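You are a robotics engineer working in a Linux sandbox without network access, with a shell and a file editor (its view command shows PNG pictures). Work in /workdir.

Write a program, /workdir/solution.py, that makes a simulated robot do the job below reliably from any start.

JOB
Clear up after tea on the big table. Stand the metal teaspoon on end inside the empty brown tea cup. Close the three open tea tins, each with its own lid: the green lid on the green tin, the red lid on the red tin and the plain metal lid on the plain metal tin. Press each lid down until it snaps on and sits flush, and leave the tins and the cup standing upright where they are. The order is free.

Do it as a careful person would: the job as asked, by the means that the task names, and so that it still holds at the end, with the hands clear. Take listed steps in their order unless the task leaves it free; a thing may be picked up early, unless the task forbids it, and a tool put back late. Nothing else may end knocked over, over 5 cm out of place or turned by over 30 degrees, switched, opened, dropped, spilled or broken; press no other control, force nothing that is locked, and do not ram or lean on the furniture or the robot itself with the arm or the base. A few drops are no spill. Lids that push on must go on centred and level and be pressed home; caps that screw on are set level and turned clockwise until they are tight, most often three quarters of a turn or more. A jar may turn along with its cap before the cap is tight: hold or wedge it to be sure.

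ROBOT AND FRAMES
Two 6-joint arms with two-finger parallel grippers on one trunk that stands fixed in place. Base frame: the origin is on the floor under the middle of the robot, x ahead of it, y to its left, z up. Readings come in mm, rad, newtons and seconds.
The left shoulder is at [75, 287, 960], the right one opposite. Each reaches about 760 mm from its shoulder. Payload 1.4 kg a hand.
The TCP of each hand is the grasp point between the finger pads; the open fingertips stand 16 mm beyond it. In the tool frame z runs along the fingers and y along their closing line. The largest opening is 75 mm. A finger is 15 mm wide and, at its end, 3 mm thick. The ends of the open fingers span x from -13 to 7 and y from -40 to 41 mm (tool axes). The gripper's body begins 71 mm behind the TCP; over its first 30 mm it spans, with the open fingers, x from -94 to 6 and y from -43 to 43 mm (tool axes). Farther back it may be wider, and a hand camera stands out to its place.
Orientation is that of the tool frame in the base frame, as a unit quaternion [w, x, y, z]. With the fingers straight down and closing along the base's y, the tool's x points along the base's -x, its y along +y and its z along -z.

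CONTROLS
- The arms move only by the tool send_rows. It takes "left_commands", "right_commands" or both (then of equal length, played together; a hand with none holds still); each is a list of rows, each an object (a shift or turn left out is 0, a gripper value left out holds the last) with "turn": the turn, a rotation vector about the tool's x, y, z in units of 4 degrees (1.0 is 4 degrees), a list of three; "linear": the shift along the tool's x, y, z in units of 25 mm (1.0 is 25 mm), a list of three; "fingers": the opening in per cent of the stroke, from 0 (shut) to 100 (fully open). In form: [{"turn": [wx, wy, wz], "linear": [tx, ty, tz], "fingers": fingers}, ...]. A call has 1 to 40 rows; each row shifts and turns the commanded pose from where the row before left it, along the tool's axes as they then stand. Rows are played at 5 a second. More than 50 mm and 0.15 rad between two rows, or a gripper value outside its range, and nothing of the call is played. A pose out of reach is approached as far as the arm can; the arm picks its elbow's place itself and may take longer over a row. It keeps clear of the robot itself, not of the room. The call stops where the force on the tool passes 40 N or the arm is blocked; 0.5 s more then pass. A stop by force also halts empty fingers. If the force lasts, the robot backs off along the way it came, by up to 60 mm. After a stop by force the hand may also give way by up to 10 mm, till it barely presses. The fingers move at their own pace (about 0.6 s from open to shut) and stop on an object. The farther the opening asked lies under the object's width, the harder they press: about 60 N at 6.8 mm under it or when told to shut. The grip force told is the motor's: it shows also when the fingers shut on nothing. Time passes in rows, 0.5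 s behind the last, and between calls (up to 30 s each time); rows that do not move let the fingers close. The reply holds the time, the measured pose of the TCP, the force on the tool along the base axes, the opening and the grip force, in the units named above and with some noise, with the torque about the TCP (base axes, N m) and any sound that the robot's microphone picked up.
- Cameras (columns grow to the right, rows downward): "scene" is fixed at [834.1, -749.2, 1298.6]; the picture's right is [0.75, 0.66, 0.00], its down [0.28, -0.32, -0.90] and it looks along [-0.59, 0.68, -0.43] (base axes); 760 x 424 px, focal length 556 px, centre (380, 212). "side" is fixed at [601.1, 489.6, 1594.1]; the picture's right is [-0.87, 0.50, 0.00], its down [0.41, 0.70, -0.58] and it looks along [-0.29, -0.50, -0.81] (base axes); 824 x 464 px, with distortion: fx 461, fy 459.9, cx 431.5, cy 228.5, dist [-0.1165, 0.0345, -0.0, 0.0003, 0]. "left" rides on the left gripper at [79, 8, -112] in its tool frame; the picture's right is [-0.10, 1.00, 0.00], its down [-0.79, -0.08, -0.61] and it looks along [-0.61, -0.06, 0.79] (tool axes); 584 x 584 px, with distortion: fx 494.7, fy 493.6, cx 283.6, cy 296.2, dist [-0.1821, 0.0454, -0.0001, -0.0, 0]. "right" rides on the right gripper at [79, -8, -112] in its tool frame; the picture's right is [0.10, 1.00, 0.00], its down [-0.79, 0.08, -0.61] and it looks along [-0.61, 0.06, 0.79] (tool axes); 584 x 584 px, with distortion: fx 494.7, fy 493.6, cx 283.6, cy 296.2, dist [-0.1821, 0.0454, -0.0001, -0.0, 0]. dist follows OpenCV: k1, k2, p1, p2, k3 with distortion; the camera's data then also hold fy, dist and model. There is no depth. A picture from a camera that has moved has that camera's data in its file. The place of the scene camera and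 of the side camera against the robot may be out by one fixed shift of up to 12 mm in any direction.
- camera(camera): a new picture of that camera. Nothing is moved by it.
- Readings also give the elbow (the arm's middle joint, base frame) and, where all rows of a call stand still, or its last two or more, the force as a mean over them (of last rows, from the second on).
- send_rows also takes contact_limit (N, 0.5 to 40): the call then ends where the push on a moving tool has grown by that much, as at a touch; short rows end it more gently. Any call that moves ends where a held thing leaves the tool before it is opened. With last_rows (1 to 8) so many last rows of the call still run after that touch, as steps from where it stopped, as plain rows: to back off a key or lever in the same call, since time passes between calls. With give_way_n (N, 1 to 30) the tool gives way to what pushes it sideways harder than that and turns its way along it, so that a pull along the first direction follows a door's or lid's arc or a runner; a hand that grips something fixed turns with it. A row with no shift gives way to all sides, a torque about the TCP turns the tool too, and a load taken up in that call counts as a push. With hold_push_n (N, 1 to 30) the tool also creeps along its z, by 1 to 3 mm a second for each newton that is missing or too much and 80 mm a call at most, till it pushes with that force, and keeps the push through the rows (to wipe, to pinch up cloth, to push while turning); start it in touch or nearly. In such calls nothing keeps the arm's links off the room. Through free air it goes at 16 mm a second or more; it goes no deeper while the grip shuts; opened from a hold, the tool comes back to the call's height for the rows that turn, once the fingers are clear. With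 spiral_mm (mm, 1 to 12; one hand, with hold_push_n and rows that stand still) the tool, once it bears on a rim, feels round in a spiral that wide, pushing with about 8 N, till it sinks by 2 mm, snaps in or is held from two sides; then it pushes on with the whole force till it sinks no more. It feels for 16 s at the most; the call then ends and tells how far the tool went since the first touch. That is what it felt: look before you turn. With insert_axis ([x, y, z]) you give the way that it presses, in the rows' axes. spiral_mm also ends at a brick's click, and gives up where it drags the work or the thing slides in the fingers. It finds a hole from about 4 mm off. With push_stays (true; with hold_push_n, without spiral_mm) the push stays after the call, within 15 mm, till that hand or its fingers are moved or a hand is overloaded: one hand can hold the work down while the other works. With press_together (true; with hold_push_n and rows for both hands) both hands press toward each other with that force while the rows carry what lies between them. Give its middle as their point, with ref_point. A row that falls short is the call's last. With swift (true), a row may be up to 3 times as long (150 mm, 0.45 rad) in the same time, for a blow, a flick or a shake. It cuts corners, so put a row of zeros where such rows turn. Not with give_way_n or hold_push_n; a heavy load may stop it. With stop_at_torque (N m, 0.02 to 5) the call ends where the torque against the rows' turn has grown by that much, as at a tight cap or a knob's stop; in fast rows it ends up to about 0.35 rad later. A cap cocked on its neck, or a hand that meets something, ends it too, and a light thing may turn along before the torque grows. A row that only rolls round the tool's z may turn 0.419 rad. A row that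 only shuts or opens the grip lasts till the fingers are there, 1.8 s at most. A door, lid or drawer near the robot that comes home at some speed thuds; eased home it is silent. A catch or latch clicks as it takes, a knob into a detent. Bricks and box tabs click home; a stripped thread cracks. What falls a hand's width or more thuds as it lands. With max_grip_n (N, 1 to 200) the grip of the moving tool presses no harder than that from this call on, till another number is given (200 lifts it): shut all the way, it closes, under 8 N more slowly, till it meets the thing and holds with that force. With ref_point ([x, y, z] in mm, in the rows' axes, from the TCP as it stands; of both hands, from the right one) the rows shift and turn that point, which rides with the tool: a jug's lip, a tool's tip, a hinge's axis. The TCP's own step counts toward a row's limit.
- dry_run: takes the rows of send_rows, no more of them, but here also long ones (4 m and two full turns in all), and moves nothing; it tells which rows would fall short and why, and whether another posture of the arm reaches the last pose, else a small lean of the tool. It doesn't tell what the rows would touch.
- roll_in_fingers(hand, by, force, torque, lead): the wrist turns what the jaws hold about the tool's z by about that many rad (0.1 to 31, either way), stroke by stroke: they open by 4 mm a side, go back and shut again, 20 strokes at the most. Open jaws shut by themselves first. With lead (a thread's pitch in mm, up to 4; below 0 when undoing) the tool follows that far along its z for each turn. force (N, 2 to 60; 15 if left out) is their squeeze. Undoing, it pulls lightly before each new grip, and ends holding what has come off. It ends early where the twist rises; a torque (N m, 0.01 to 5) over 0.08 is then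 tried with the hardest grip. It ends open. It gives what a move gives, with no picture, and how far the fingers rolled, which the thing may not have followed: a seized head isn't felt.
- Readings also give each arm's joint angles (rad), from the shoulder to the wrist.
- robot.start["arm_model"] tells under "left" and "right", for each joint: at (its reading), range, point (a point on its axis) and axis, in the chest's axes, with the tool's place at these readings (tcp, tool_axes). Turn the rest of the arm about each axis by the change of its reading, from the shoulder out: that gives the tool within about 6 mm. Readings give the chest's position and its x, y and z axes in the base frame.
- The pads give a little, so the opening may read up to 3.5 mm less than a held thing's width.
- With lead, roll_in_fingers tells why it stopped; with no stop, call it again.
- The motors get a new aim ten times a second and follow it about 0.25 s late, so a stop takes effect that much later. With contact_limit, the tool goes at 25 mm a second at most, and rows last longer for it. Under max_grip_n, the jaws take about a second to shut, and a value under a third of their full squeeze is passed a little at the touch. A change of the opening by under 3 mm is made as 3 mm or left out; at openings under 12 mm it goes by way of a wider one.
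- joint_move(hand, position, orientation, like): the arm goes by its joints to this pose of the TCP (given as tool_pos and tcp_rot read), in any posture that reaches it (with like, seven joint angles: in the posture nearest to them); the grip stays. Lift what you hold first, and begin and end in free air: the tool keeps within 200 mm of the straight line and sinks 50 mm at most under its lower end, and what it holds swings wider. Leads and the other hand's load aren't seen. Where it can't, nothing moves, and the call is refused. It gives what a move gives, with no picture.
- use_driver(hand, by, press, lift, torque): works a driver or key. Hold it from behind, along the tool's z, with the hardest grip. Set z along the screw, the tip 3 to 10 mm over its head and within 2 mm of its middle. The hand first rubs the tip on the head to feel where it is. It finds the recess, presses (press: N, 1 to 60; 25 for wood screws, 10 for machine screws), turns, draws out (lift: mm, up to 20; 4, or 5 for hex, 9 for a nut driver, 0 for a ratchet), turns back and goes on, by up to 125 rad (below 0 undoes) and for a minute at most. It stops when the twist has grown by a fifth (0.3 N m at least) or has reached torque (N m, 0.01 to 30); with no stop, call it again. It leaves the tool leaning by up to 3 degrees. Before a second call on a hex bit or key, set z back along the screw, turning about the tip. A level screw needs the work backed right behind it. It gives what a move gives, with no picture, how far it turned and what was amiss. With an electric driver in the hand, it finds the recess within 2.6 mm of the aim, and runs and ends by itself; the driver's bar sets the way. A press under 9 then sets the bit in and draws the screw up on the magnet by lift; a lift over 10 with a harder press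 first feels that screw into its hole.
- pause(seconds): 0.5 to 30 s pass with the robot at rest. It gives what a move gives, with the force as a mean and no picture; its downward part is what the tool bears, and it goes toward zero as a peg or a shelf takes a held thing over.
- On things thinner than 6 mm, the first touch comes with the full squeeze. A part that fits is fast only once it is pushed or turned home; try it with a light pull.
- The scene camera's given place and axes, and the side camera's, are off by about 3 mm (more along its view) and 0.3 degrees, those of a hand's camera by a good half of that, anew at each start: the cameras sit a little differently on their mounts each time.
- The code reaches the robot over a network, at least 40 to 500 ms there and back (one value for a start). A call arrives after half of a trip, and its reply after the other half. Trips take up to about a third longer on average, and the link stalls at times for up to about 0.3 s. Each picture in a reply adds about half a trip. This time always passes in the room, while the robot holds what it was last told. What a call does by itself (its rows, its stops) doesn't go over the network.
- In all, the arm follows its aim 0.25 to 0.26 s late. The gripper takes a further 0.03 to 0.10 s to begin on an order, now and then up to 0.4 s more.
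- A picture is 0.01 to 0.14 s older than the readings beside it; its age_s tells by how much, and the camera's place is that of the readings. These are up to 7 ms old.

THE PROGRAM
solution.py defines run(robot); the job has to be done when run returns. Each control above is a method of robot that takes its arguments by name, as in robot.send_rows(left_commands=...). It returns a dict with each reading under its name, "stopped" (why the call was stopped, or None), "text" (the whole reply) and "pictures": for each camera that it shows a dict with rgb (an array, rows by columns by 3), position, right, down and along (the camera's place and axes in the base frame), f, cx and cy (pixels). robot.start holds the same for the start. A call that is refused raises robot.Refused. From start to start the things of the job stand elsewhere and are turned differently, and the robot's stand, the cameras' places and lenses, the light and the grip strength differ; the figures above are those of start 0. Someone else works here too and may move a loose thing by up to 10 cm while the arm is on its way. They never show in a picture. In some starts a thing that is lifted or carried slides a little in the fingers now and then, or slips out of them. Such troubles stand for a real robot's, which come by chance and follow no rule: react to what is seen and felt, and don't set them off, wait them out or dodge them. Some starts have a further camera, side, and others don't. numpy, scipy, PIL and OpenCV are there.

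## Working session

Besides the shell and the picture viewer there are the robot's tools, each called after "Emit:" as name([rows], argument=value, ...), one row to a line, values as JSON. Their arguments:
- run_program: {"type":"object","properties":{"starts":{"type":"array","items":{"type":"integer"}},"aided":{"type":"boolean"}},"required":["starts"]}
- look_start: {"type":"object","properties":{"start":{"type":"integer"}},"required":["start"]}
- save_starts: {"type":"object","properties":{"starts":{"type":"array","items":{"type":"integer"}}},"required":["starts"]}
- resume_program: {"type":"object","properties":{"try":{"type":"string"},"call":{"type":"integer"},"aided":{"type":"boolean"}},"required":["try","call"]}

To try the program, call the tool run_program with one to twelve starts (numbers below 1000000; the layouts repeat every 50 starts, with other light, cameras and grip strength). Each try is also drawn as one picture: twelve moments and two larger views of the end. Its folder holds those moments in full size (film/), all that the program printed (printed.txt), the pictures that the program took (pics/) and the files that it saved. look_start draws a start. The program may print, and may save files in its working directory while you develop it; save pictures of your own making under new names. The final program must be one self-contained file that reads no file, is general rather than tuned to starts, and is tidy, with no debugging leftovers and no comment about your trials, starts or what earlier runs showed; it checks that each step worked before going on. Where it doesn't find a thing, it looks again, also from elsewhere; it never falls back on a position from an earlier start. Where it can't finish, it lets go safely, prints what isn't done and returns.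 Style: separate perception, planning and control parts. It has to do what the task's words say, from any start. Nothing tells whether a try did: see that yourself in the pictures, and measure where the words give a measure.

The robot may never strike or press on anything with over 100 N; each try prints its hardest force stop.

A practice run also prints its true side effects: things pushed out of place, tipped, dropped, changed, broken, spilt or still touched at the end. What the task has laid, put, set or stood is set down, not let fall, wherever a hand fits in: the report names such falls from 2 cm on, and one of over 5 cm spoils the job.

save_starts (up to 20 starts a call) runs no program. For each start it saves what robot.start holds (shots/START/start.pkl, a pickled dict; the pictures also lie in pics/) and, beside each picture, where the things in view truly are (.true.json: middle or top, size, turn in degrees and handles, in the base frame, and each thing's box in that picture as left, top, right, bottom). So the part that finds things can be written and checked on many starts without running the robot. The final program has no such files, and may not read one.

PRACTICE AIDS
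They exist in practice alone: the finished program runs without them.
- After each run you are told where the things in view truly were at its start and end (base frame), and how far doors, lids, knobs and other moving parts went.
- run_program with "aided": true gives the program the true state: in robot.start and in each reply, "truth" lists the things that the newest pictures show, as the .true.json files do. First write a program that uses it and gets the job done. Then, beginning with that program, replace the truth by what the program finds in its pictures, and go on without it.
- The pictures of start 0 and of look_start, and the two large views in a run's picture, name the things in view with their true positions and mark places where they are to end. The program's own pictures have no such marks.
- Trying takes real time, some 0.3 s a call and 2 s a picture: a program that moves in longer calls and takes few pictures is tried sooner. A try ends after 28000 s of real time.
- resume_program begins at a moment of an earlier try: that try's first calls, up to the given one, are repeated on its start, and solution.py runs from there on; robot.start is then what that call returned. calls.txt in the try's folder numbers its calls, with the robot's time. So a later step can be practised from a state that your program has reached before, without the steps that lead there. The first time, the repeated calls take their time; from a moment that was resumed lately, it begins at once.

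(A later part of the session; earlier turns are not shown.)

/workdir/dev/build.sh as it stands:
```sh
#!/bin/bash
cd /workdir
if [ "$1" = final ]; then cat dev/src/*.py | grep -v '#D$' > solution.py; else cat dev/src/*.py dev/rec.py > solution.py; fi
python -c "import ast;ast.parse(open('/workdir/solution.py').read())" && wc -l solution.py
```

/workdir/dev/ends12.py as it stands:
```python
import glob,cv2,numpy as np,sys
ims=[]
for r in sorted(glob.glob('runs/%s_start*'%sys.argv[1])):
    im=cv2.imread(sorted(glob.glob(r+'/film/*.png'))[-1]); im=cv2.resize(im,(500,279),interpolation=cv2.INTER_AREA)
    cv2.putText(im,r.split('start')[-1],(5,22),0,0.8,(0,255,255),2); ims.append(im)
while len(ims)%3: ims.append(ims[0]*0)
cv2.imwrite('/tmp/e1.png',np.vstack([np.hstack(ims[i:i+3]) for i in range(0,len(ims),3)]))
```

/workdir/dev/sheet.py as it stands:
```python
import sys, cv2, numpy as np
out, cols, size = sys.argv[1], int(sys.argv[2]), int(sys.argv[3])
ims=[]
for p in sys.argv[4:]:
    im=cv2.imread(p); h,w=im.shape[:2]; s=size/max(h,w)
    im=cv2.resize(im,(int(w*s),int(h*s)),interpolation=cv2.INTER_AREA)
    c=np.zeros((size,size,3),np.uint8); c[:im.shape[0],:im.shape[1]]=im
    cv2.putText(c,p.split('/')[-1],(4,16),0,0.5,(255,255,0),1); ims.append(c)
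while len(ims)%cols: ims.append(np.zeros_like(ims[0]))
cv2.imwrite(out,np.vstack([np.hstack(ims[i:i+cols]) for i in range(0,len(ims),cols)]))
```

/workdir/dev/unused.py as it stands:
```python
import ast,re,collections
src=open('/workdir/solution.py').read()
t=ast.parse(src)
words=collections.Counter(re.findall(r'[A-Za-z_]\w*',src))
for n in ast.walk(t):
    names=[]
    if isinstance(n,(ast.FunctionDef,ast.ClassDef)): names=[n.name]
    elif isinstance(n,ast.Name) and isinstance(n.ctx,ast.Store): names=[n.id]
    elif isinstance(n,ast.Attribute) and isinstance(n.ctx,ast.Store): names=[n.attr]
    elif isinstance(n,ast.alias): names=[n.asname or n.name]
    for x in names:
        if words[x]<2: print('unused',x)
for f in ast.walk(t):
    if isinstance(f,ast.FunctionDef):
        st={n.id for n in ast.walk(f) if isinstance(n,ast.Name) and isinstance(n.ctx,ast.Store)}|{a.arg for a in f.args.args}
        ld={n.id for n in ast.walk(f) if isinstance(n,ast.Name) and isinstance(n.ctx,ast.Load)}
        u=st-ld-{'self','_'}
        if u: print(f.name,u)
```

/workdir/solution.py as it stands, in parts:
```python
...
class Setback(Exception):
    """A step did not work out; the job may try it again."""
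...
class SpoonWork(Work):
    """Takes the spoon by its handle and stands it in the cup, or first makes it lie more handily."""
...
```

Emit:
run_program(starts=[950,969,972,973,984,987,994,999], aided=false)

```text
start 950: the program ran to its end; ended at 395 s after 192 calls; force stops 0; side effects: none; picture: runs/060_start950/film.png
truly, at the start (base frame, mm): tea caddy middle [542.0, -261.0, 794.0], turned -133.0 degrees; tea caddy middle [521.0, 68.0, 794.0], turned 67.0 degrees; tea tin middle [540.0, -119.0, 805.0], turned -172.0 degrees; teaspoon middle [438.0, -45.0, 747.0], turned 91.0 degrees; brown tea cup middle [484.0, 301.0, 779.0], turned -99.0 degrees; tea caddy lid middle [400.0, 90.0, 754.0], turned 90.0 degrees; tea caddy lid middle [400.0, -290.0, 754.0], turned 90.0 degrees; tea tin lid middle [390.0, -170.0, 754.0], turned 90.0 degrees
truly, at the end (base frame, mm): tea caddy middle [539.0, -261.0, 794.0], turned -133.0 degrees; tea caddy middle [512.0, 72.0, 794.0], turned 59.0 degrees; tea tin middle [538.0, -120.0, 805.0], turned -173.0 degrees; teaspoon middle [494.0, 284.0, 805.0], turned 121.0 degrees; brown tea cup middle [484.0, 301.0, 779.0], turned -99.0 degrees; tea caddy lid middle [539.0, -261.0, 839.0], turned 90.0 degrees; takoyaki griddle switch middle [611.0, -390.0, 770.0], turned to -0.0 degrees (shut 0.0, open 20.0); pickle press screw middle [680.0, 521.0, 980.0], turned to 0.0 degrees (shut 0.0, open 2160.0)
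truly, parts that move: takoyaki griddle switch turns from 0 (shut) to 20 (open) degrees: -0 at the start, -0 to -0 on the way, -0 at the end; coffee mill crank turns from 0 (shut) to 360 (open) degrees: -0 at the start, -0 to -0 on the way, -0 at the end; coffee mill drawer slides from 0 (shut) to 70 (open) mm: -0 at the start, -0 to -0 on the way, -0 at the end; pickle press screw turns from 0 (shut) to 2160 (open) degrees: 0 at the start, 0 to 0 on the way, 0 at the end; pickle press spindle slides from 0 (shut) to 121 (open) mm: 0 at the start, 0 to 0 on the way, 0 at the end; pickle press plate slides from 0 (shut) to 25 (open) mm: -0 at the start, -0 to -0 on the way, -0 at the end; toaster browning dial turns from 0 (shut) to 250 (open) degrees: 100 at the start, 100 to 100 on the way, 100 at the end
spoon: the spoon is not where it was
all done

start 969: the program ran to its end; ended at 378 s after 191 calls; force stops 0; side effects: none; picture: runs/060_start969/film.png
truly, at the start (base frame, mm): tea caddy middle [580.0, -225.0, 794.0], turned 17.0 degrees; tea caddy middle [545.0, 13.0, 794.0], turned 107.0 degrees; tea tin middle [582.0, -101.0, 805.0], turned -135.0 degrees; teaspoon middle [432.0, -34.0, 747.0], turned 91.0 degrees; brown tea cup middle [531.0, 259.0, 779.0], turned 153.0 degrees; tea tin lid middle [440.0, -170.0, 754.0], turned 90.0 degrees; tea caddy lid middle [450.0, 90.0, 754.0], turned 90.0 degrees; tea caddy lid middle [450.0, -290.0, 754.0], turned 90.0 degrees
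truly, at the end (base frame, mm): tea caddy middle [574.0, -226.0, 794.0], turned 21.0 degrees; tea caddy middle [542.0, 17.0, 794.0], turned 101.0 degrees; tea tin middle [581.0, -101.0, 805.0], turned -135.0 degrees; teaspoon middle [536.0, 235.0, 809.0], turned 103.0 degrees; brown tea cup middle [531.0, 259.0, 779.0], turned 153.0 degrees; tea caddy lid middle [574.0, -226.0, 839.0], turned 99.0 degrees; kitchen timer middle [500.0, 785.0, 915.0], turned -180.0 degrees; kitchen timer start key middle [466.0, 809.0, 930.0], slid to -0.0 (shut 0.0, open 3.0); kitchen timer seconds key middle [500.0, 809.0, 930.0], slid to -0.0 (shut 0.0, open 3.0)
truly, parts that move: coffee mill crank turns from 0 (shut) to 360 (open) degrees: -0 at the start, -0 to -0 on the way, -0 at the end; coffee mill drawer slides from 0 (shut) to 70 (open) mm: -0 at the start, -0 to -0 on the way, -0 at the end; pickle press screw turns from 0 (shut) to 2160 (open) degrees: 0 at the start, 0 to 0 on the way, 0 at the end; pickle press spindle slides from 0 (shut) to 121 (open) mm: 0 at the start, 0 to 0 on the way, 0 at the end; pickle press plate slides from 0 (shut) to 25 (open) mm: -0 at the start, -0 to -0 on the way, -0 at the end; kitchen timer start key slides from 0 (shut) to 3 (open) mm: -0 at the start, -0 to -0 on the way, -0 at the end; kitchen timer seconds key slides from 0 (shut) to 3 (open) mm: -0 at the start, -0 to -0 on the way, -0 at the end; takoyaki griddle switch turns from 0 (shut) to 20 (open) degrees: -0 at the start, -0 to -0 on the way, -0 at the end
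spoon: the spoon is not where it was
all done

start 972: the program ran to its end; ended at 381 s after 169 calls; force stops 0; side effects: none; picture: runs/060_start972/film.png
truly, at the start (base frame, mm): tea caddy middle [497.0, -267.0, 794.0], turned -65.0 degrees; tea caddy middle [443.0, 114.0, 794.0], turned 172.0 degrees; tea tin middle [456.0, -33.0, 805.0], turned 123.0 degrees; teaspoon middle [333.0, 18.0, 747.0], turned 119.0 degrees; brown tea cup middle [477.0, 270.0, 779.0], turned 45.0 degrees; tea caddy lid middle [350.0, 140.0, 754.0], turned 90.0 degrees; tea caddy lid middle [350.0, -240.0, 754.0], turned 90.0 degrees; tea tin lid middle [340.0, -120.0, 754.0], turned 90.0 degrees; coffee mill crank middle [640.0, 253.0, 907.0], turned to -0.0 degrees (shut 0.0, open 360.0); sesame mortar middle [630.0, 90.0, 772.0], turned 90.0 degrees; pestle middle [630.0, 196.0, 753.0], turned 91.0 degrees; takoyaki griddle switch middle [561.0, -340.0, 770.0], turned to -0.0 degrees (shut 0.0, open 20.0); portable gas stove cartridge lever middle [556.0, -683.0, 785.0], slid to 0.0 (shut 0.0, open 30.0); green tea cup middle [600.0, -60.0, 779.0], turned 90.0 degrees; coffee mill middle [640.0, 310.0, 808.0], turned -90.0 degrees; coffee mill drawer middle [630.0, 310.0, 765.0], slid to -0.0 (shut 0.0, open 70.0)
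truly, at the end (base frame, mm): tea caddy middle [494.0, -264.0, 794.0], turned -71.0 degrees; tea caddy middle [439.0, 115.0, 794.0], turned 176.0 degrees; tea tin middle [455.0, -34.0, 805.0], turned 123.0 degrees; teaspoon middle [483.0, 294.0, 808.0], turned -102.0 degrees; brown tea cup middle [477.0, 270.0, 779.0], turned 45.0 degrees; tea caddy lid middle [494.0, -264.0, 839.0], turned 61.0 degrees; pickle press screw middle [630.0, 571.0, 980.0], turned to 0.0 degrees (shut 0.0, open 2160.0); pickle press spindle middle [630.0, 580.0, 947.0], slid to 0.0 (shut 0.0, open 121.0); takoyaki griddle switch middle [561.0, -340.0, 770.0], turned to -0.0 degrees (shut 0.0, open 20.0); tea caddy lid middle [439.0, 115.0, 839.0], turned 103.0 degrees; pickle press plate middle [630.0, 580.0, 875.0], slid to -0.0 (shut 0.0, open 25.0); kitchen timer middle [400.0, 835.0, 915.0], turned -180.0 degrees; kitchen timer start key middle [366.0, 859.0, 930.0], slid to -0.0 (shut 0.0, open 3.0); portable gas stove gas pointer middle [568.0, -636.0, 765.0], turned to -0.0 degrees (shut 0.0, open 60.0); coffee mill crank middle [640.0, 253.0, 907.0], turned to -0.0 degrees (shut 0.0, open 360.0); pickle press middle [630.0, 580.0, 848.0], turned -90.0 degrees
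truly, parts that move: coffee mill crank turns from 0 (shut) to 360 (open) degrees: -0 at the start, -0 to -0 on the way, -0 at the end; takoyaki griddle switch turns from 0 (shut) to 20 (open) degrees: -0 at the start, -0 to -0 on the way, -0 at the end; portable gas stove cartridge lever slides from 0 (shut) to 30 (open) mm: 0 at the start, 0 to 0 on the way, 0 at the end; coffee mill drawer slides from 0 (shut) to 70 (open) mm: -0 at the start, -0 to -0 on the way, -0 at the end; pickle press screw turns from 0 (shut) to 2160 (open) degrees: 0 at the start, 0 to 0 on the way, 0 at the end; pickle press spindle slides from 0 (shut) to 121 (open) mm: 0 at the start, 0 to 0 on the way, 0 at the end; pickle press plate slides from 0 (shut) to 25 (open) mm: -0 at the start, -0 to -0 on the way, -0 at the end; kitchen timer start key slides from 0 (shut) to 3 (open) mm: -0 at the start, -0 to -0 on the way, -0 at the end
all done

start 973: the program ran to its end; ended at 325 s after 173 calls; force stops 0; side effects: none; picture: runs/060_start973/film.png
truly, at the start (base frame, mm): tea caddy middle [526.0, -220.0, 794.0], turned 25.0 degrees; tea caddy middle [530.0, -13.0, 794.0], turned 88.0 degrees; tea tin middle [526.0, -104.0, 805.0], turned -88.0 degrees; teaspoon middle [398.0, -44.0, 747.0], turned 113.0 degrees; brown tea cup middle [501.0, 86.0, 779.0], turned -138.0 degrees; tea caddy lid middle [400.0, 90.0, 754.0], turned 90.0 degrees; tea tin lid middle [390.0, -170.0, 754.0], turned 90.0 degrees; tea caddy lid middle [400.0, -290.0, 754.0], turned 90.0 degrees; takoyaki griddle switch middle [611.0, -390.0, 770.0], turned to -0.0 degrees (shut 0.0, open 20.0); green tea cup middle [650.0, -110.0, 779.0], turned 90.0 degrees
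truly, at the end (base frame, mm): tea caddy middle [522.0, -220.0, 794.0], turned 27.0 degrees; tea caddy middle [529.0, -11.0, 794.0], turned 82.0 degrees; tea tin middle [525.0, -104.0, 805.0], turned -88.0 degrees; teaspoon middle [514.0, 99.0, 804.0], turned -135.0 degrees; brown tea cup middle [501.0, 86.0, 779.0], turned -138.0 degrees; tea caddy lid middle [522.0, -220.0, 839.0], turned 98.0 degrees; takoyaki griddle switch middle [611.0, -390.0, 770.0], turned to -0.0 degrees (shut 0.0, open 20.0)
truly, parts that move: takoyaki griddle switch turns from 0 (shut) to 20 (open) degrees: -0 at the start, -0 to -0 on the way, -0 at the end; coffee mill crank turns from 0 (shut) to 360 (open) degrees: -0 at the start, -0 to -0 on the way, -0 at the end; coffee mill drawer slides from 0 (shut) to 70 (open) mm: -0 at the start, -0 to -0 on the way, -0 at the end; pickle press screw turns from 0 (shut) to 2160 (open) degrees: 0 at the start, 0 to 0 on the way, 0 at the end; pickle press spindle slides from 0 (shut) to 121 (open) mm: 0 at the start, 0 to 0 on the way, 0 at the end; pickle press plate slides from 0 (shut) to 25 (open) mm: -0 at the start, -0 to -0 on the way, -0 at the end
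all done

start 984: the program ran to its end; ended at 326 s after 174 calls; force stops 0; side effects: none; picture: runs/060_start984/film.png
truly, at the start (base frame, mm): tea caddy middle [575.0, -273.0, 794.0], turned -140.0 degrees; tea caddy middle [580.0, 45.0, 794.0], turned -141.0 degrees; tea tin middle [548.0, -147.0, 805.0], turned 7.0 degrees; teaspoon middle [440.0, -47.0, 747.0], turned 152.0 degrees; brown tea cup middle [438.0, 217.0, 779.0], turned 124.0 degrees; tea caddy lid middle [450.0, 90.0, 754.0], turned 90.0 degrees; tea caddy lid middle [450.0, -290.0, 754.0], turned 90.0 degrees; tea tin lid middle [440.0, -170.0, 754.0], turned 90.0 degrees
truly, at the end (base frame, mm): tea caddy middle [572.0, -275.0, 794.0], turned -134.0 degrees; tea caddy middle [573.0, 48.0, 794.0], turned -146.0 degrees; tea tin middle [545.0, -149.0, 805.0], turned 4.0 degrees; teaspoon middle [447.0, 240.0, 810.0], turned -104.0 degrees; brown tea cup middle [438.0, 217.0, 779.0], turned 124.0 degrees; tea caddy lid middle [572.0, -275.0, 839.0], turned 94.0 degrees; kitchen timer start key middle [466.0, 809.0, 930.0], slid to -0.0 (shut 0.0, open 3.0); kitchen timer middle [500.0, 785.0, 915.0], turned -180.0 degrees; tea tin lid middle [545.0, -149.0, 861.0], turned 87.0 degrees; kitchen timer seconds key middle [500.0, 809.0, 930.0], slid to -0.0 (shut 0.0, open 3.0)
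truly, parts that move: coffee mill crank turns from 0 (shut) to 360 (open) degrees: -0 at the start, -0 to -0 on the way, -0 at the end; coffee mill drawer slides from 0 (shut) to 70 (open) mm: -0 at the start, -0 to -0 on the way, -0 at the end; pickle press screw turns from 0 (shut) to 2160 (open) degrees: 0 at the start, 0 to 0 on the way, 0 at the end; pickle press spindle slides from 0 (shut) to 121 (open) mm: 0 at the start, 0 to 0 on the way, 0 at the end; pickle press plate slides from 0 (shut) to 25 (open) mm: -0 at the start, -0 to -0 on the way, -0 at the end; kitchen timer start key slides from 0 (shut) to 3 (open) mm: -0 at the start, -0 to -0 on the way, -0 at the end; kitchen timer seconds key slides from 0 (shut) to 3 (open) mm: -0 at the start, -0 to -0 on the way, -0 at the end; takoyaki griddle switch turns from 0 (shut) to 20 (open) degrees: -0 at the start, -0 to -0 on the way, -0 at the end
all done

start 987: the program ran to its end; ended at 314 s after 157 calls; force stops 0; side effects: none; picture: runs/060_start987/film.png
truly, at the start (base frame, mm): tea caddy middle [454.0, -309.0, 794.0], turned 63.0 degrees; tea caddy middle [473.0, 73.0, 794.0], turned 60.0 degrees; tea tin middle [488.0, -79.0, 805.0], turned -121.0 degrees; teaspoon middle [314.0, -46.0, 747.0], turned 50.0 degrees; brown tea cup middle [408.0, 268.0, 779.0], turned 29.0 degrees; tea tin lid middle [340.0, -170.0, 754.0], turned 90.0 degrees; tea caddy lid middle [350.0, -290.0, 754.0], turned 90.0 degrees; tea caddy lid middle [350.0, 90.0, 754.0], turned 90.0 degrees; takoyaki griddle switch middle [561.0, -390.0, 770.0], turned to -0.0 degrees (shut 0.0, open 20.0); green tea cup middle [600.0, -110.0, 779.0], turned 90.0 degrees; coffee mill crank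 middle [640.0, 202.0, 907.0], turned to -0.0 degrees (shut 0.0, open 360.0); takoyaki griddle middle [650.0, -320.0, 775.0], turned -90.0 degrees; sesame mortar middle [630.0, 40.0, 772.0], turned 90.0 degrees; pestle middle [630.0, 146.0, 753.0], turned 91.0 degrees
truly, at the end (base frame, mm): tea caddy middle [452.0, -308.0, 794.0], turned 55.0 degrees; tea caddy middle [469.0, 77.0, 794.0], turned 52.0 degrees; tea tin middle [487.0, -79.0, 805.0], turned -122.0 degrees; teaspoon middle [420.0, 291.0, 810.0], turned -122.0 degrees; brown tea cup middle [408.0, 268.0, 779.0], turned 29.0 degrees; tea caddy lid middle [452.0, -308.0, 839.0], turned 97.0 degrees; pickle press screw middle [630.0, 521.0, 980.0], turned to 0.0 degrees (shut 0.0, open 2160.0); kitchen timer middle [400.0, 785.0, 915.0], turned -180.0 degrees; pickle press spindle middle [630.0, 530.0, 947.0], slid to 0.0 (shut 0.0, open 121.0); takoyaki griddle switch middle [561.0, -390.0, 770.0], turned to -0.0 degrees (shut 0.0, open 20.0); kitchen timer seconds key middle [400.0, 809.0, 930.0], slid to -0.0 (shut 0.0, open 3.0); pickle press plate middle [630.0, 530.0, 875.0], slid to -0.0 (shut 0.0, open 25.0); pickle press middle [630.0, 530.0, 848.0], turned -90.0 degrees
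truly, parts that move: takoyaki griddle switch turns from 0 (shut) to 20 (open) degrees: -0 at the start, -0 to -0 on the way, -0 at the end; coffee mill crank turns from 0 (shut) to 360 (open) degrees: -0 at the start, -0 to -0 on the way, -0 at the end; coffee mill drawer slides from 0 (shut) to 70 (open) mm: -0 at the start, -0 to -0 on the way, -0 at the end; pickle press screw turns from 0 (shut) to 2160 (open) degrees: 0 at the start, 0 to 0 on the way, 0 at the end; pickle press spindle slides from 0 (shut) to 121 (open) mm: 0 at the start, 0 to 0 on the way, 0 at the end; pickle press plate slides from 0 (shut) to 25 (open) mm: -0 at the start, -0 to -0 on the way, -0 at the end; kitchen timer seconds key slides from 0 (shut) to 3 (open) mm: -0 at the start, -0 to -0 on the way, -0 at the end
all done

start 994: the program ran to its end; ended at 303 s after 158 calls; force stops 0; side effects: none; picture: runs/060_start994/film.png
truly, at the start (base frame, mm): tea caddy middle [516.0, -324.0, 794.0], turned -123.0 degrees; tea caddy middle [505.0, 73.0, 794.0], turned -125.0 degrees; tea tin middle [494.0, -116.0, 805.0], turned 66.0 degrees; teaspoon middle [367.0, -51.0, 747.0], turned -108.0 degrees; brown tea cup middle [485.0, 185.0, 779.0], turned -16.0 degrees; tea caddy lid middle [400.0, 90.0, 754.0], turned 90.0 degrees; tea tin lid middle [390.0, -170.0, 754.0], turned 90.0 degrees; tea caddy lid middle [400.0, -290.0, 754.0], turned 90.0 degrees
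truly, at the end (base frame, mm): tea caddy middle [512.0, -323.0, 794.0], turned -124.0 degrees; tea caddy middle [499.0, 81.0, 794.0], turned -140.0 degrees; tea tin middle [492.0, -117.0, 805.0], turned 65.0 degrees; teaspoon middle [483.0, 159.0, 810.0], turned 87.0 degrees; brown tea cup middle [485.0, 185.0, 779.0], turned -16.0 degrees; tea caddy lid middle [512.0, -323.0, 839.0], turned 88.0 degrees; kitchen timer middle [450.0, 785.0, 915.0], turned -180.0 degrees; kitchen timer start key middle [416.0, 809.0, 930.0], slid to -0.0 (shut 0.0, open 3.0); kitchen timer seconds key middle [450.0, 809.0, 930.0], slid to -0.0 (shut 0.0, open 3.0); takoyaki griddle switch middle [611.0, -390.0, 770.0], turned to -0.0 degrees (shut 0.0, open 20.0); tea tin lid middle [492.0, -117.0, 861.0], turned 95.0 degrees; pickle press screw middle [680.0, 521.0, 980.0], turned to 0.0 degrees (shut 0.0, open 2160.0); kitchen timer minute key middle [484.0, 809.0, 930.0], slid to -0.0 (shut 0.0, open 3.0); pickle press spindle middle [680.0, 530.0, 947.0], slid to 0.0 (shut 0.0, open 121.0); pickle press plate middle [680.0, 530.0, 875.0], slid to -0.0 (shut 0.0, open 25.0)
truly, parts that move: takoyaki griddle switch turns from 0 (shut) to 20 (open) degrees: -0 at the start, -0 to -0 on the way, -0 at the end; coffee mill crank turns from 0 (shut) to 360 (open) degrees: -0 at the start, -0 to -0 on the way, -0 at the end; coffee mill drawer slides from 0 (shut) to 70 (open) mm: -0 at the start, -0 to -0 on the way, -0 at the end; pickle press screw turns from 0 (shut) to 2160 (open) degrees: 0 at the start, 0 to 0 on the way, 0 at the end; pickle press spindle slides from 0 (shut) to 121 (open) mm: 0 at the start, 0 to 0 on the way, 0 at the end; pickle press plate slides from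 0 (shut) to 25 (open) mm: -0 at the start, -0 to -0 on the way, -0 at the end; kitchen timer start key slides from 0 (shut) to 3 (open) mm: -0 at the start, -0 to -0 on the way, -0 at the end; kitchen timer seconds key slides from 0 (shut) to 3 (open) mm: -0 at the start, -0 to -0 on the way, -0 at the end
all done

start 999: the program ran to its end; ended at 316 s after 155 calls; force stops 0; side effects: none; picture: runs/060_start999/film.png
truly, at the start (base frame, mm): tea caddy middle [530.0, -272.0, 794.0], turned 178.0 degrees; tea caddy middle [497.0, 30.0, 794.0], turned -66.0 degrees; tea tin middle [541.0, -167.0, 805.0], turned 161.0 degrees; teaspoon middle [394.0, -43.0, 747.0], turned -89.0 degrees; brown tea cup middle [380.0, 208.0, 779.0], turned 52.0 degrees; tea caddy lid middle [400.0, 90.0, 754.0], turned 90.0 degrees; tea tin lid middle [390.0, -170.0, 754.0], turned 90.0 degrees; tea caddy lid middle [400.0, -290.0, 754.0], turned 90.0 degrees
truly, at the end (base frame, mm): tea caddy middle [525.0, -272.0, 794.0], turned -179.0 degrees; tea caddy middle [493.0, 34.0, 794.0], turned -70.0 degrees; tea tin middle [539.0, -167.0, 805.0], turned 159.0 degrees; teaspoon middle [376.0, 185.0, 808.0], turned 72.0 degrees; brown tea cup middle [380.0, 208.0, 779.0], turned 52.0 degrees; tea caddy lid middle [525.0, -272.0, 839.0], turned 95.0 degrees; tea tin lid middle [539.0, -167.0, 861.0], turned 54.0 degrees; takoyaki griddle switch middle [611.0, -390.0, 770.0], turned to -0.0 degrees (shut 0.0, open 20.0)
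truly, parts that move: takoyaki griddle switch turns from 0 (shut) to 20 (open) degrees: -0 at the start, -0 to -0 on the way, -0 at the end; coffee mill crank turns from 0 (shut) to 360 (open) degrees: -0 at the start, -0 to -0 on the way, -0 at the end; coffee mill drawer slides from 0 (shut) to 70 (open) mm: -0 at the start, -0 to -0 on the way, -0 at the end; pickle press screw turns from 0 (shut) to 2160 (open) degrees: 0 at the start, 0 to 0 on the way, 0 at the end; pickle press plate slides from 0 (shut) to 25 (open) mm: -0 at the start, -0 to -0 on the way, -0 at the end; pickle press spindle slides from 0 (shut) to 121 (open) mm: 0 at the start, 0 to 0 on the way, 0 at the end; kitchen timer start key slides from 0 (shut) to 3 (open) mm: -0 at the start, -0 to -0 on the way, -0 at the end
all done
```

```bash
cd /workdir && for d in runs/060*; do echo $d; grep -h "route\|in cup\|!! stop" $d/notes.txt | sed 's/array//g; s/\.,/,/g; s/\.\]/]/g; s/  */ /g' | cut -c1-230; done; python dev/ends12.py 060
cat > dev/fault.py <<'E'

_count = {"gone": 0, "lower": 0}
_gone, _lower = SpoonWork.cup_has_gone, SpoonWork.lower_into_cup
def _fake_gone(self):
    _count["gone"] += 1
    return _gone(self) or _count["gone"] == 2
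def _fake_lower(self):
    _count["lower"] += 1
    result = _lower(self)
    if _count["lower"] == 1:
        raise Setback("injected: the spoon did not go into the cup")
    return result
SpoonWork.cup_has_gone, SpoonWork.lower_into_cup = _fake_gone, _fake_lower
E
cat dev/src/*.py dev/rec.py dev/fault.py > solution.py
```

```text
runs/060_start950
[144] route 484 [(([364, -89, 765]), 83), (([389, -89, 765]), 60), (([389, -39, 765]), -60), (([392, -89, 765]), -90)]
[168] route 1510 [(([370, -95, 765]), -112), (([420, -45, 765]), 0), (([395, 5, 765]), 60), (([498, 287, 911]), 120), (([498, 287, 891]), 120)]
[188] in cup [-1.4 -0.7 -1.5] 6.00
runs/060_start969
[141] route 425 [(([431, -34, 765]), 91), (([431, 16, 765]), 60), (([459, 67, 765]), 60)]
[173] route 257 [(([509, 147, 765]), 60), (([509, 147, 845]), 60), (([532, 237, 915]), 105), (([532, 237, 895]), 105)]
[187] in cup [-1. 0.5 -0.5] 7.20
runs/060_start972
[126] route 438 [(([337, 19, 765]), 119), (([ 306, -132, 765]), 89), (([ 306, -132, 765]), -61), (([332, -83, 765]), -90)]
[150] route 1331 [(([325, -98, 765]), -90), (([330, 202, 765]), -91), (([483, 300, 911]), -105), (([483, 300, 891]), -105)]
[165] in cup [-0.5 0.7 -0.7] 6.70
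runs/060_start973
[133] route 333 [(([396, -47, 765]), 113), (([370, -54, 765]), -150), (([395, -54, 765]), -90)]
[155] route 698 [(([392, -54, 765]), -91), (([518, 106, 915]), -135), (([518, 106, 895]), -135)]
[169] in cup [-1.5 1.1 -0.7] 8.10
runs/060_start984
[130] route 355 [(([441, -52, 765]), 151), (([438, -49, 765]), -90)]
[151] route 741 [(([442, -54, 765]), -89), (([448, 244, 915]), -105), (([448, 244, 895]), -105)]
[170] in cup [ 0.1 -0.8 -0. ] 6.40
runs/060_start987
[136] route 1221 [(([319, -39, 765]), 51), (([369, -39, 765]), 30), (([344, 61, 765]), -60), (([420, 299, 915]), -120), (([420, 299, 895]), -120)]
[153] in cup [-0.6 0.5 -1.5] 6.10
runs/060_start994
[139] route 801 [(([367, -56, 765]), -108), (([418, 44, 765]), -31), (([417, -56, 765]), 29), (([393, 44, 795]), 59), (([487, 163, 941]), 90), (([487, 163, 891]), 90)]
[154] in cup [-0.2 0.6 -0.9] 7.30
runs/060_start999
[135] route 655 [(([395, -45, 765]), -89), (([374, 5, 765]), -61), (([376, 105, 765]), -31), (([426, 104, 795]), -1), (([377, 181, 915]), 75), (([377, 181, 895]), 75)]
[151] in cup [-0.2 -0.1 -0.9] 6.60
```

Emit:
run_program(starts=[0,35], aided=true)

```text
start 0: the program ran to its end; ended at 496 s after 238 calls; force stops 0; side effects: none; picture: runs/061_start0/film.png
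truly, at the start (base frame, mm): tea caddy middle [542.0, -261.0, 794.0], turned -133.0 degrees; tea caddy middle [521.0, 68.0, 794.0], turned 67.0 degrees; tea tin middle [540.0, -119.0, 805.0], turned -172.0 degrees; teaspoon middle [438.0, -45.0, 747.0], turned 91.0 degrees; brown tea cup middle [484.0, 301.0, 779.0], turned -99.0 degrees; tea caddy lid middle [400.0, 90.0, 754.0], turned 90.0 degrees; tea caddy lid middle [400.0, -290.0, 754.0], turned 90.0 degrees; tea tin lid middle [390.0, -170.0, 754.0], turned 90.0 degrees
truly, at the end (base frame, mm): tea caddy middle [539.0, -260.0, 794.0], turned -136.0 degrees; tea caddy middle [519.0, 69.0, 794.0], turned 60.0 degrees; tea tin middle [538.0, -120.0, 805.0], turned -173.0 degrees; teaspoon middle [498.0, 280.0, 810.0], turned 115.0 degrees; brown tea cup middle [484.0, 301.0, 779.0], turned -99.0 degrees; tea caddy lid middle [539.0, -260.0, 839.0], turned 92.0 degrees; kitchen timer middle [450.0, 785.0, 915.0], turned -180.0 degrees; kitchen timer start key middle [416.0, 809.0, 930.0], slid to -0.0 (shut 0.0, open 3.0); kitchen timer seconds key middle [450.0, 809.0, 930.0], slid to -0.0 (shut 0.0, open 3.0); takoyaki griddle switch middle [611.0, -390.0, 770.0], turned to -0.0 degrees (shut 0.0, open 20.0); pickle press screw middle [680.0, 521.0, 980.0], turned to 0.0 degrees (shut 0.0, open 2160.0); pickle press spindle middle [680.0, 530.0, 947.0], slid to 0.0 (shut 0.0, open 121.0); kitchen timer minute key middle [484.0, 809.0, 930.0], slid to -0.0 (shut 0.0, open 3.0); pickle press plate middle [680.0, 530.0, 875.0], slid to -0.0 (shut 0.0, open 25.0)
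truly, parts that move: takoyaki griddle switch turns from 0 (shut) to 20 (open) degrees: -0 at the start, -0 to -0 on the way, -0 at the end; coffee mill crank turns from 0 (shut) to 360 (open) degrees: -0 at the start, -0 to -0 on the way, -0 at the end; coffee mill drawer slides from 0 (shut) to 70 (open) mm: -0 at the start, -0 to -0 on the way, -0 at the end; pickle press screw turns from 0 (shut) to 2160 (open) degrees: 0 at the start, 0 to 0 on the way, 0 at the end; pickle press spindle slides from 0 (shut) to 121 (open) mm: 0 at the start, 0 to 0 on the way, 0 at the end; pickle press plate slides from 0 (shut) to 25 (open) mm: -0 at the start, -0 to -0 on the way, -0 at the end; kitchen timer start key slides from 0 (shut) to 3 (open) mm: -0 at the start, -0 to -0 on the way, -0 at the end; kitchen timer seconds key slides from 0 (shut) to 3 (open) mm: -0 at the start, -0 to -0 on the way, -0 at the end
spoon: the spoon is not where it was
spoon: injected: the spoon did not go into the cup
all done

start 35: the program ran to its end; ended at 384 s after 192 calls; force stops 0; side effects: none; picture: runs/061_start35/film.png
truly, at the start (base frame, mm): tea caddy middle [349.0, -173.0, 794.0], turned -69.0 degrees; tea caddy middle [537.0, 37.0, 794.0], turned 49.0 degrees; tea tin middle [441.0, -121.0, 805.0], turned 135.0 degrees; teaspoon middle [388.0, 66.0, 747.0], turned -22.0 degrees; brown tea cup middle [574.0, 266.0, 779.0], turned -112.0 degrees; tea caddy lid middle [255.0, -99.0, 754.0], turned 45.0 degrees; takoyaki griddle switch middle [333.0, -319.0, 770.0], turned to -0.0 degrees (shut 0.0, open 20.0); tea tin lid middle [332.0, -7.0, 754.0], turned 45.0 degrees; takoyaki griddle middle [445.0, -332.0, 775.0], turned -135.0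 degrees; tea caddy lid middle [523.0, 170.0, 754.0], turned 45.0 degrees; green tea cup middle [559.0, -149.0, 779.0], turned 45.0 degrees
truly, at the end (base frame, mm): tea caddy middle [348.0, -170.0, 794.0], turned -74.0 degrees; tea caddy middle [532.0, 42.0, 794.0], turned 52.0 degrees; tea tin middle [441.0, -121.0, 805.0], turned 135.0 degrees; teaspoon middle [578.0, 241.0, 809.0], turned 117.0 degrees; brown tea cup middle [574.0, 266.0, 779.0], turned -112.0 degrees; takoyaki griddle switch middle [333.0, -319.0, 770.0], turned to -0.0 degrees (shut 0.0, open 20.0); portable gas stove middle [219.0, -629.0, 785.0], turned -135.0 degrees; portable gas stove cartridge lever middle [87.0, -558.0, 785.0], slid to 0.0 (shut 0.0, open 30.0); takoyaki griddle middle [445.0, -332.0, 775.0], turned -135.0 degrees; tea caddy lid middle [348.0, -170.0, 839.0], turned 55.0 degrees; portable stove knob middle [33.0, -613.0, 783.0], turned to 0.0 degrees (shut 0.0, open 150.0); portable gas stove cartridge cover middle [141.0, -741.0, 821.0], turned to -0.0 degrees (shut 0.0, open 100.0); gas cartridge middle [153.0, -725.0, 785.0], turned -135.0 degrees; octopus dumpling middle [505.0, -597.0, 759.0], turned 94.0 degrees; octopus dumpling middle [542.0, -593.0, 762.0], turned 44.0 degrees; dumpling dish middle [523.0, -608.0, 751.0], turned 45.0 degrees
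truly, parts that move: takoyaki griddle switch turns from 0 (shut) to 20 (open) degrees: -0 at the start, -0 to -0 on the way, -0 at the end; portable gas stove cartridge lever slides from 0 (shut) to 30 (open) mm: 0 at the start, 0 to 0 on the way, 0 at the end; portable stove knob turns from 0 (shut) to 150 (open) degrees: 0 at the start, 0 to 0 on the way, 0 at the end; portable gas stove cartridge cover turns from 0 (shut) to 100 (open) degrees: -0 at the start, -0 to -0 on the way, -0 at the end; coffee mill crank turns from 0 (shut) to 360 (open) degrees: -0 at the start, -0 to -0 on the way, -0 at the end; coffee mill drawer slides from 0 (shut) to 70 (open) mm: -0 at the start, -0 to -0 on the way, -0 at the end
spoon: injected: the spoon did not go into the cup
all done
```

View /tmp/e1.png

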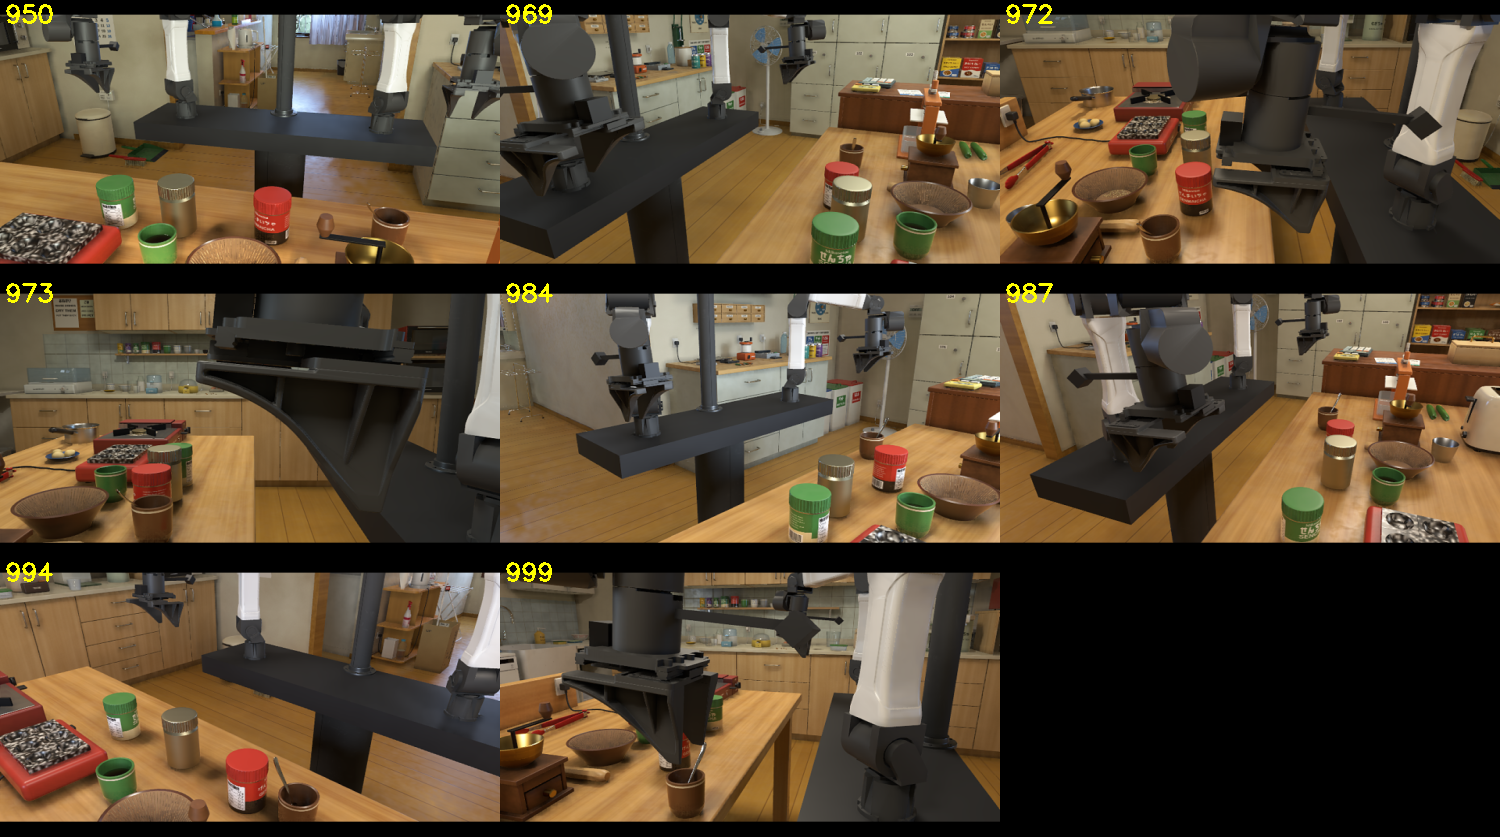

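```bash
cd /workdir && bash dev/build.sh final && cp solution.py dev/final_v33.py && python dev/unused.py; awk 'length>120{print FILENAME": "FNR}' solution.py; grep -n "note(\|#D\|truth\|open(\|pickle" solution.py; python -m pyflakes solution.py 2>&1 | head; python dev/sheet.py /tmp/s1.png 3 420 $(ls runs/060_start999/pics/*_scene.png | tail -2) runs/060_start999/film/10*
```

```text
1925 solution.py
unused __enter__
unused __exit__
outline {'toward'}
__exit__ {'setback', 'trace'}
python3.13: No module named pyflakes
```

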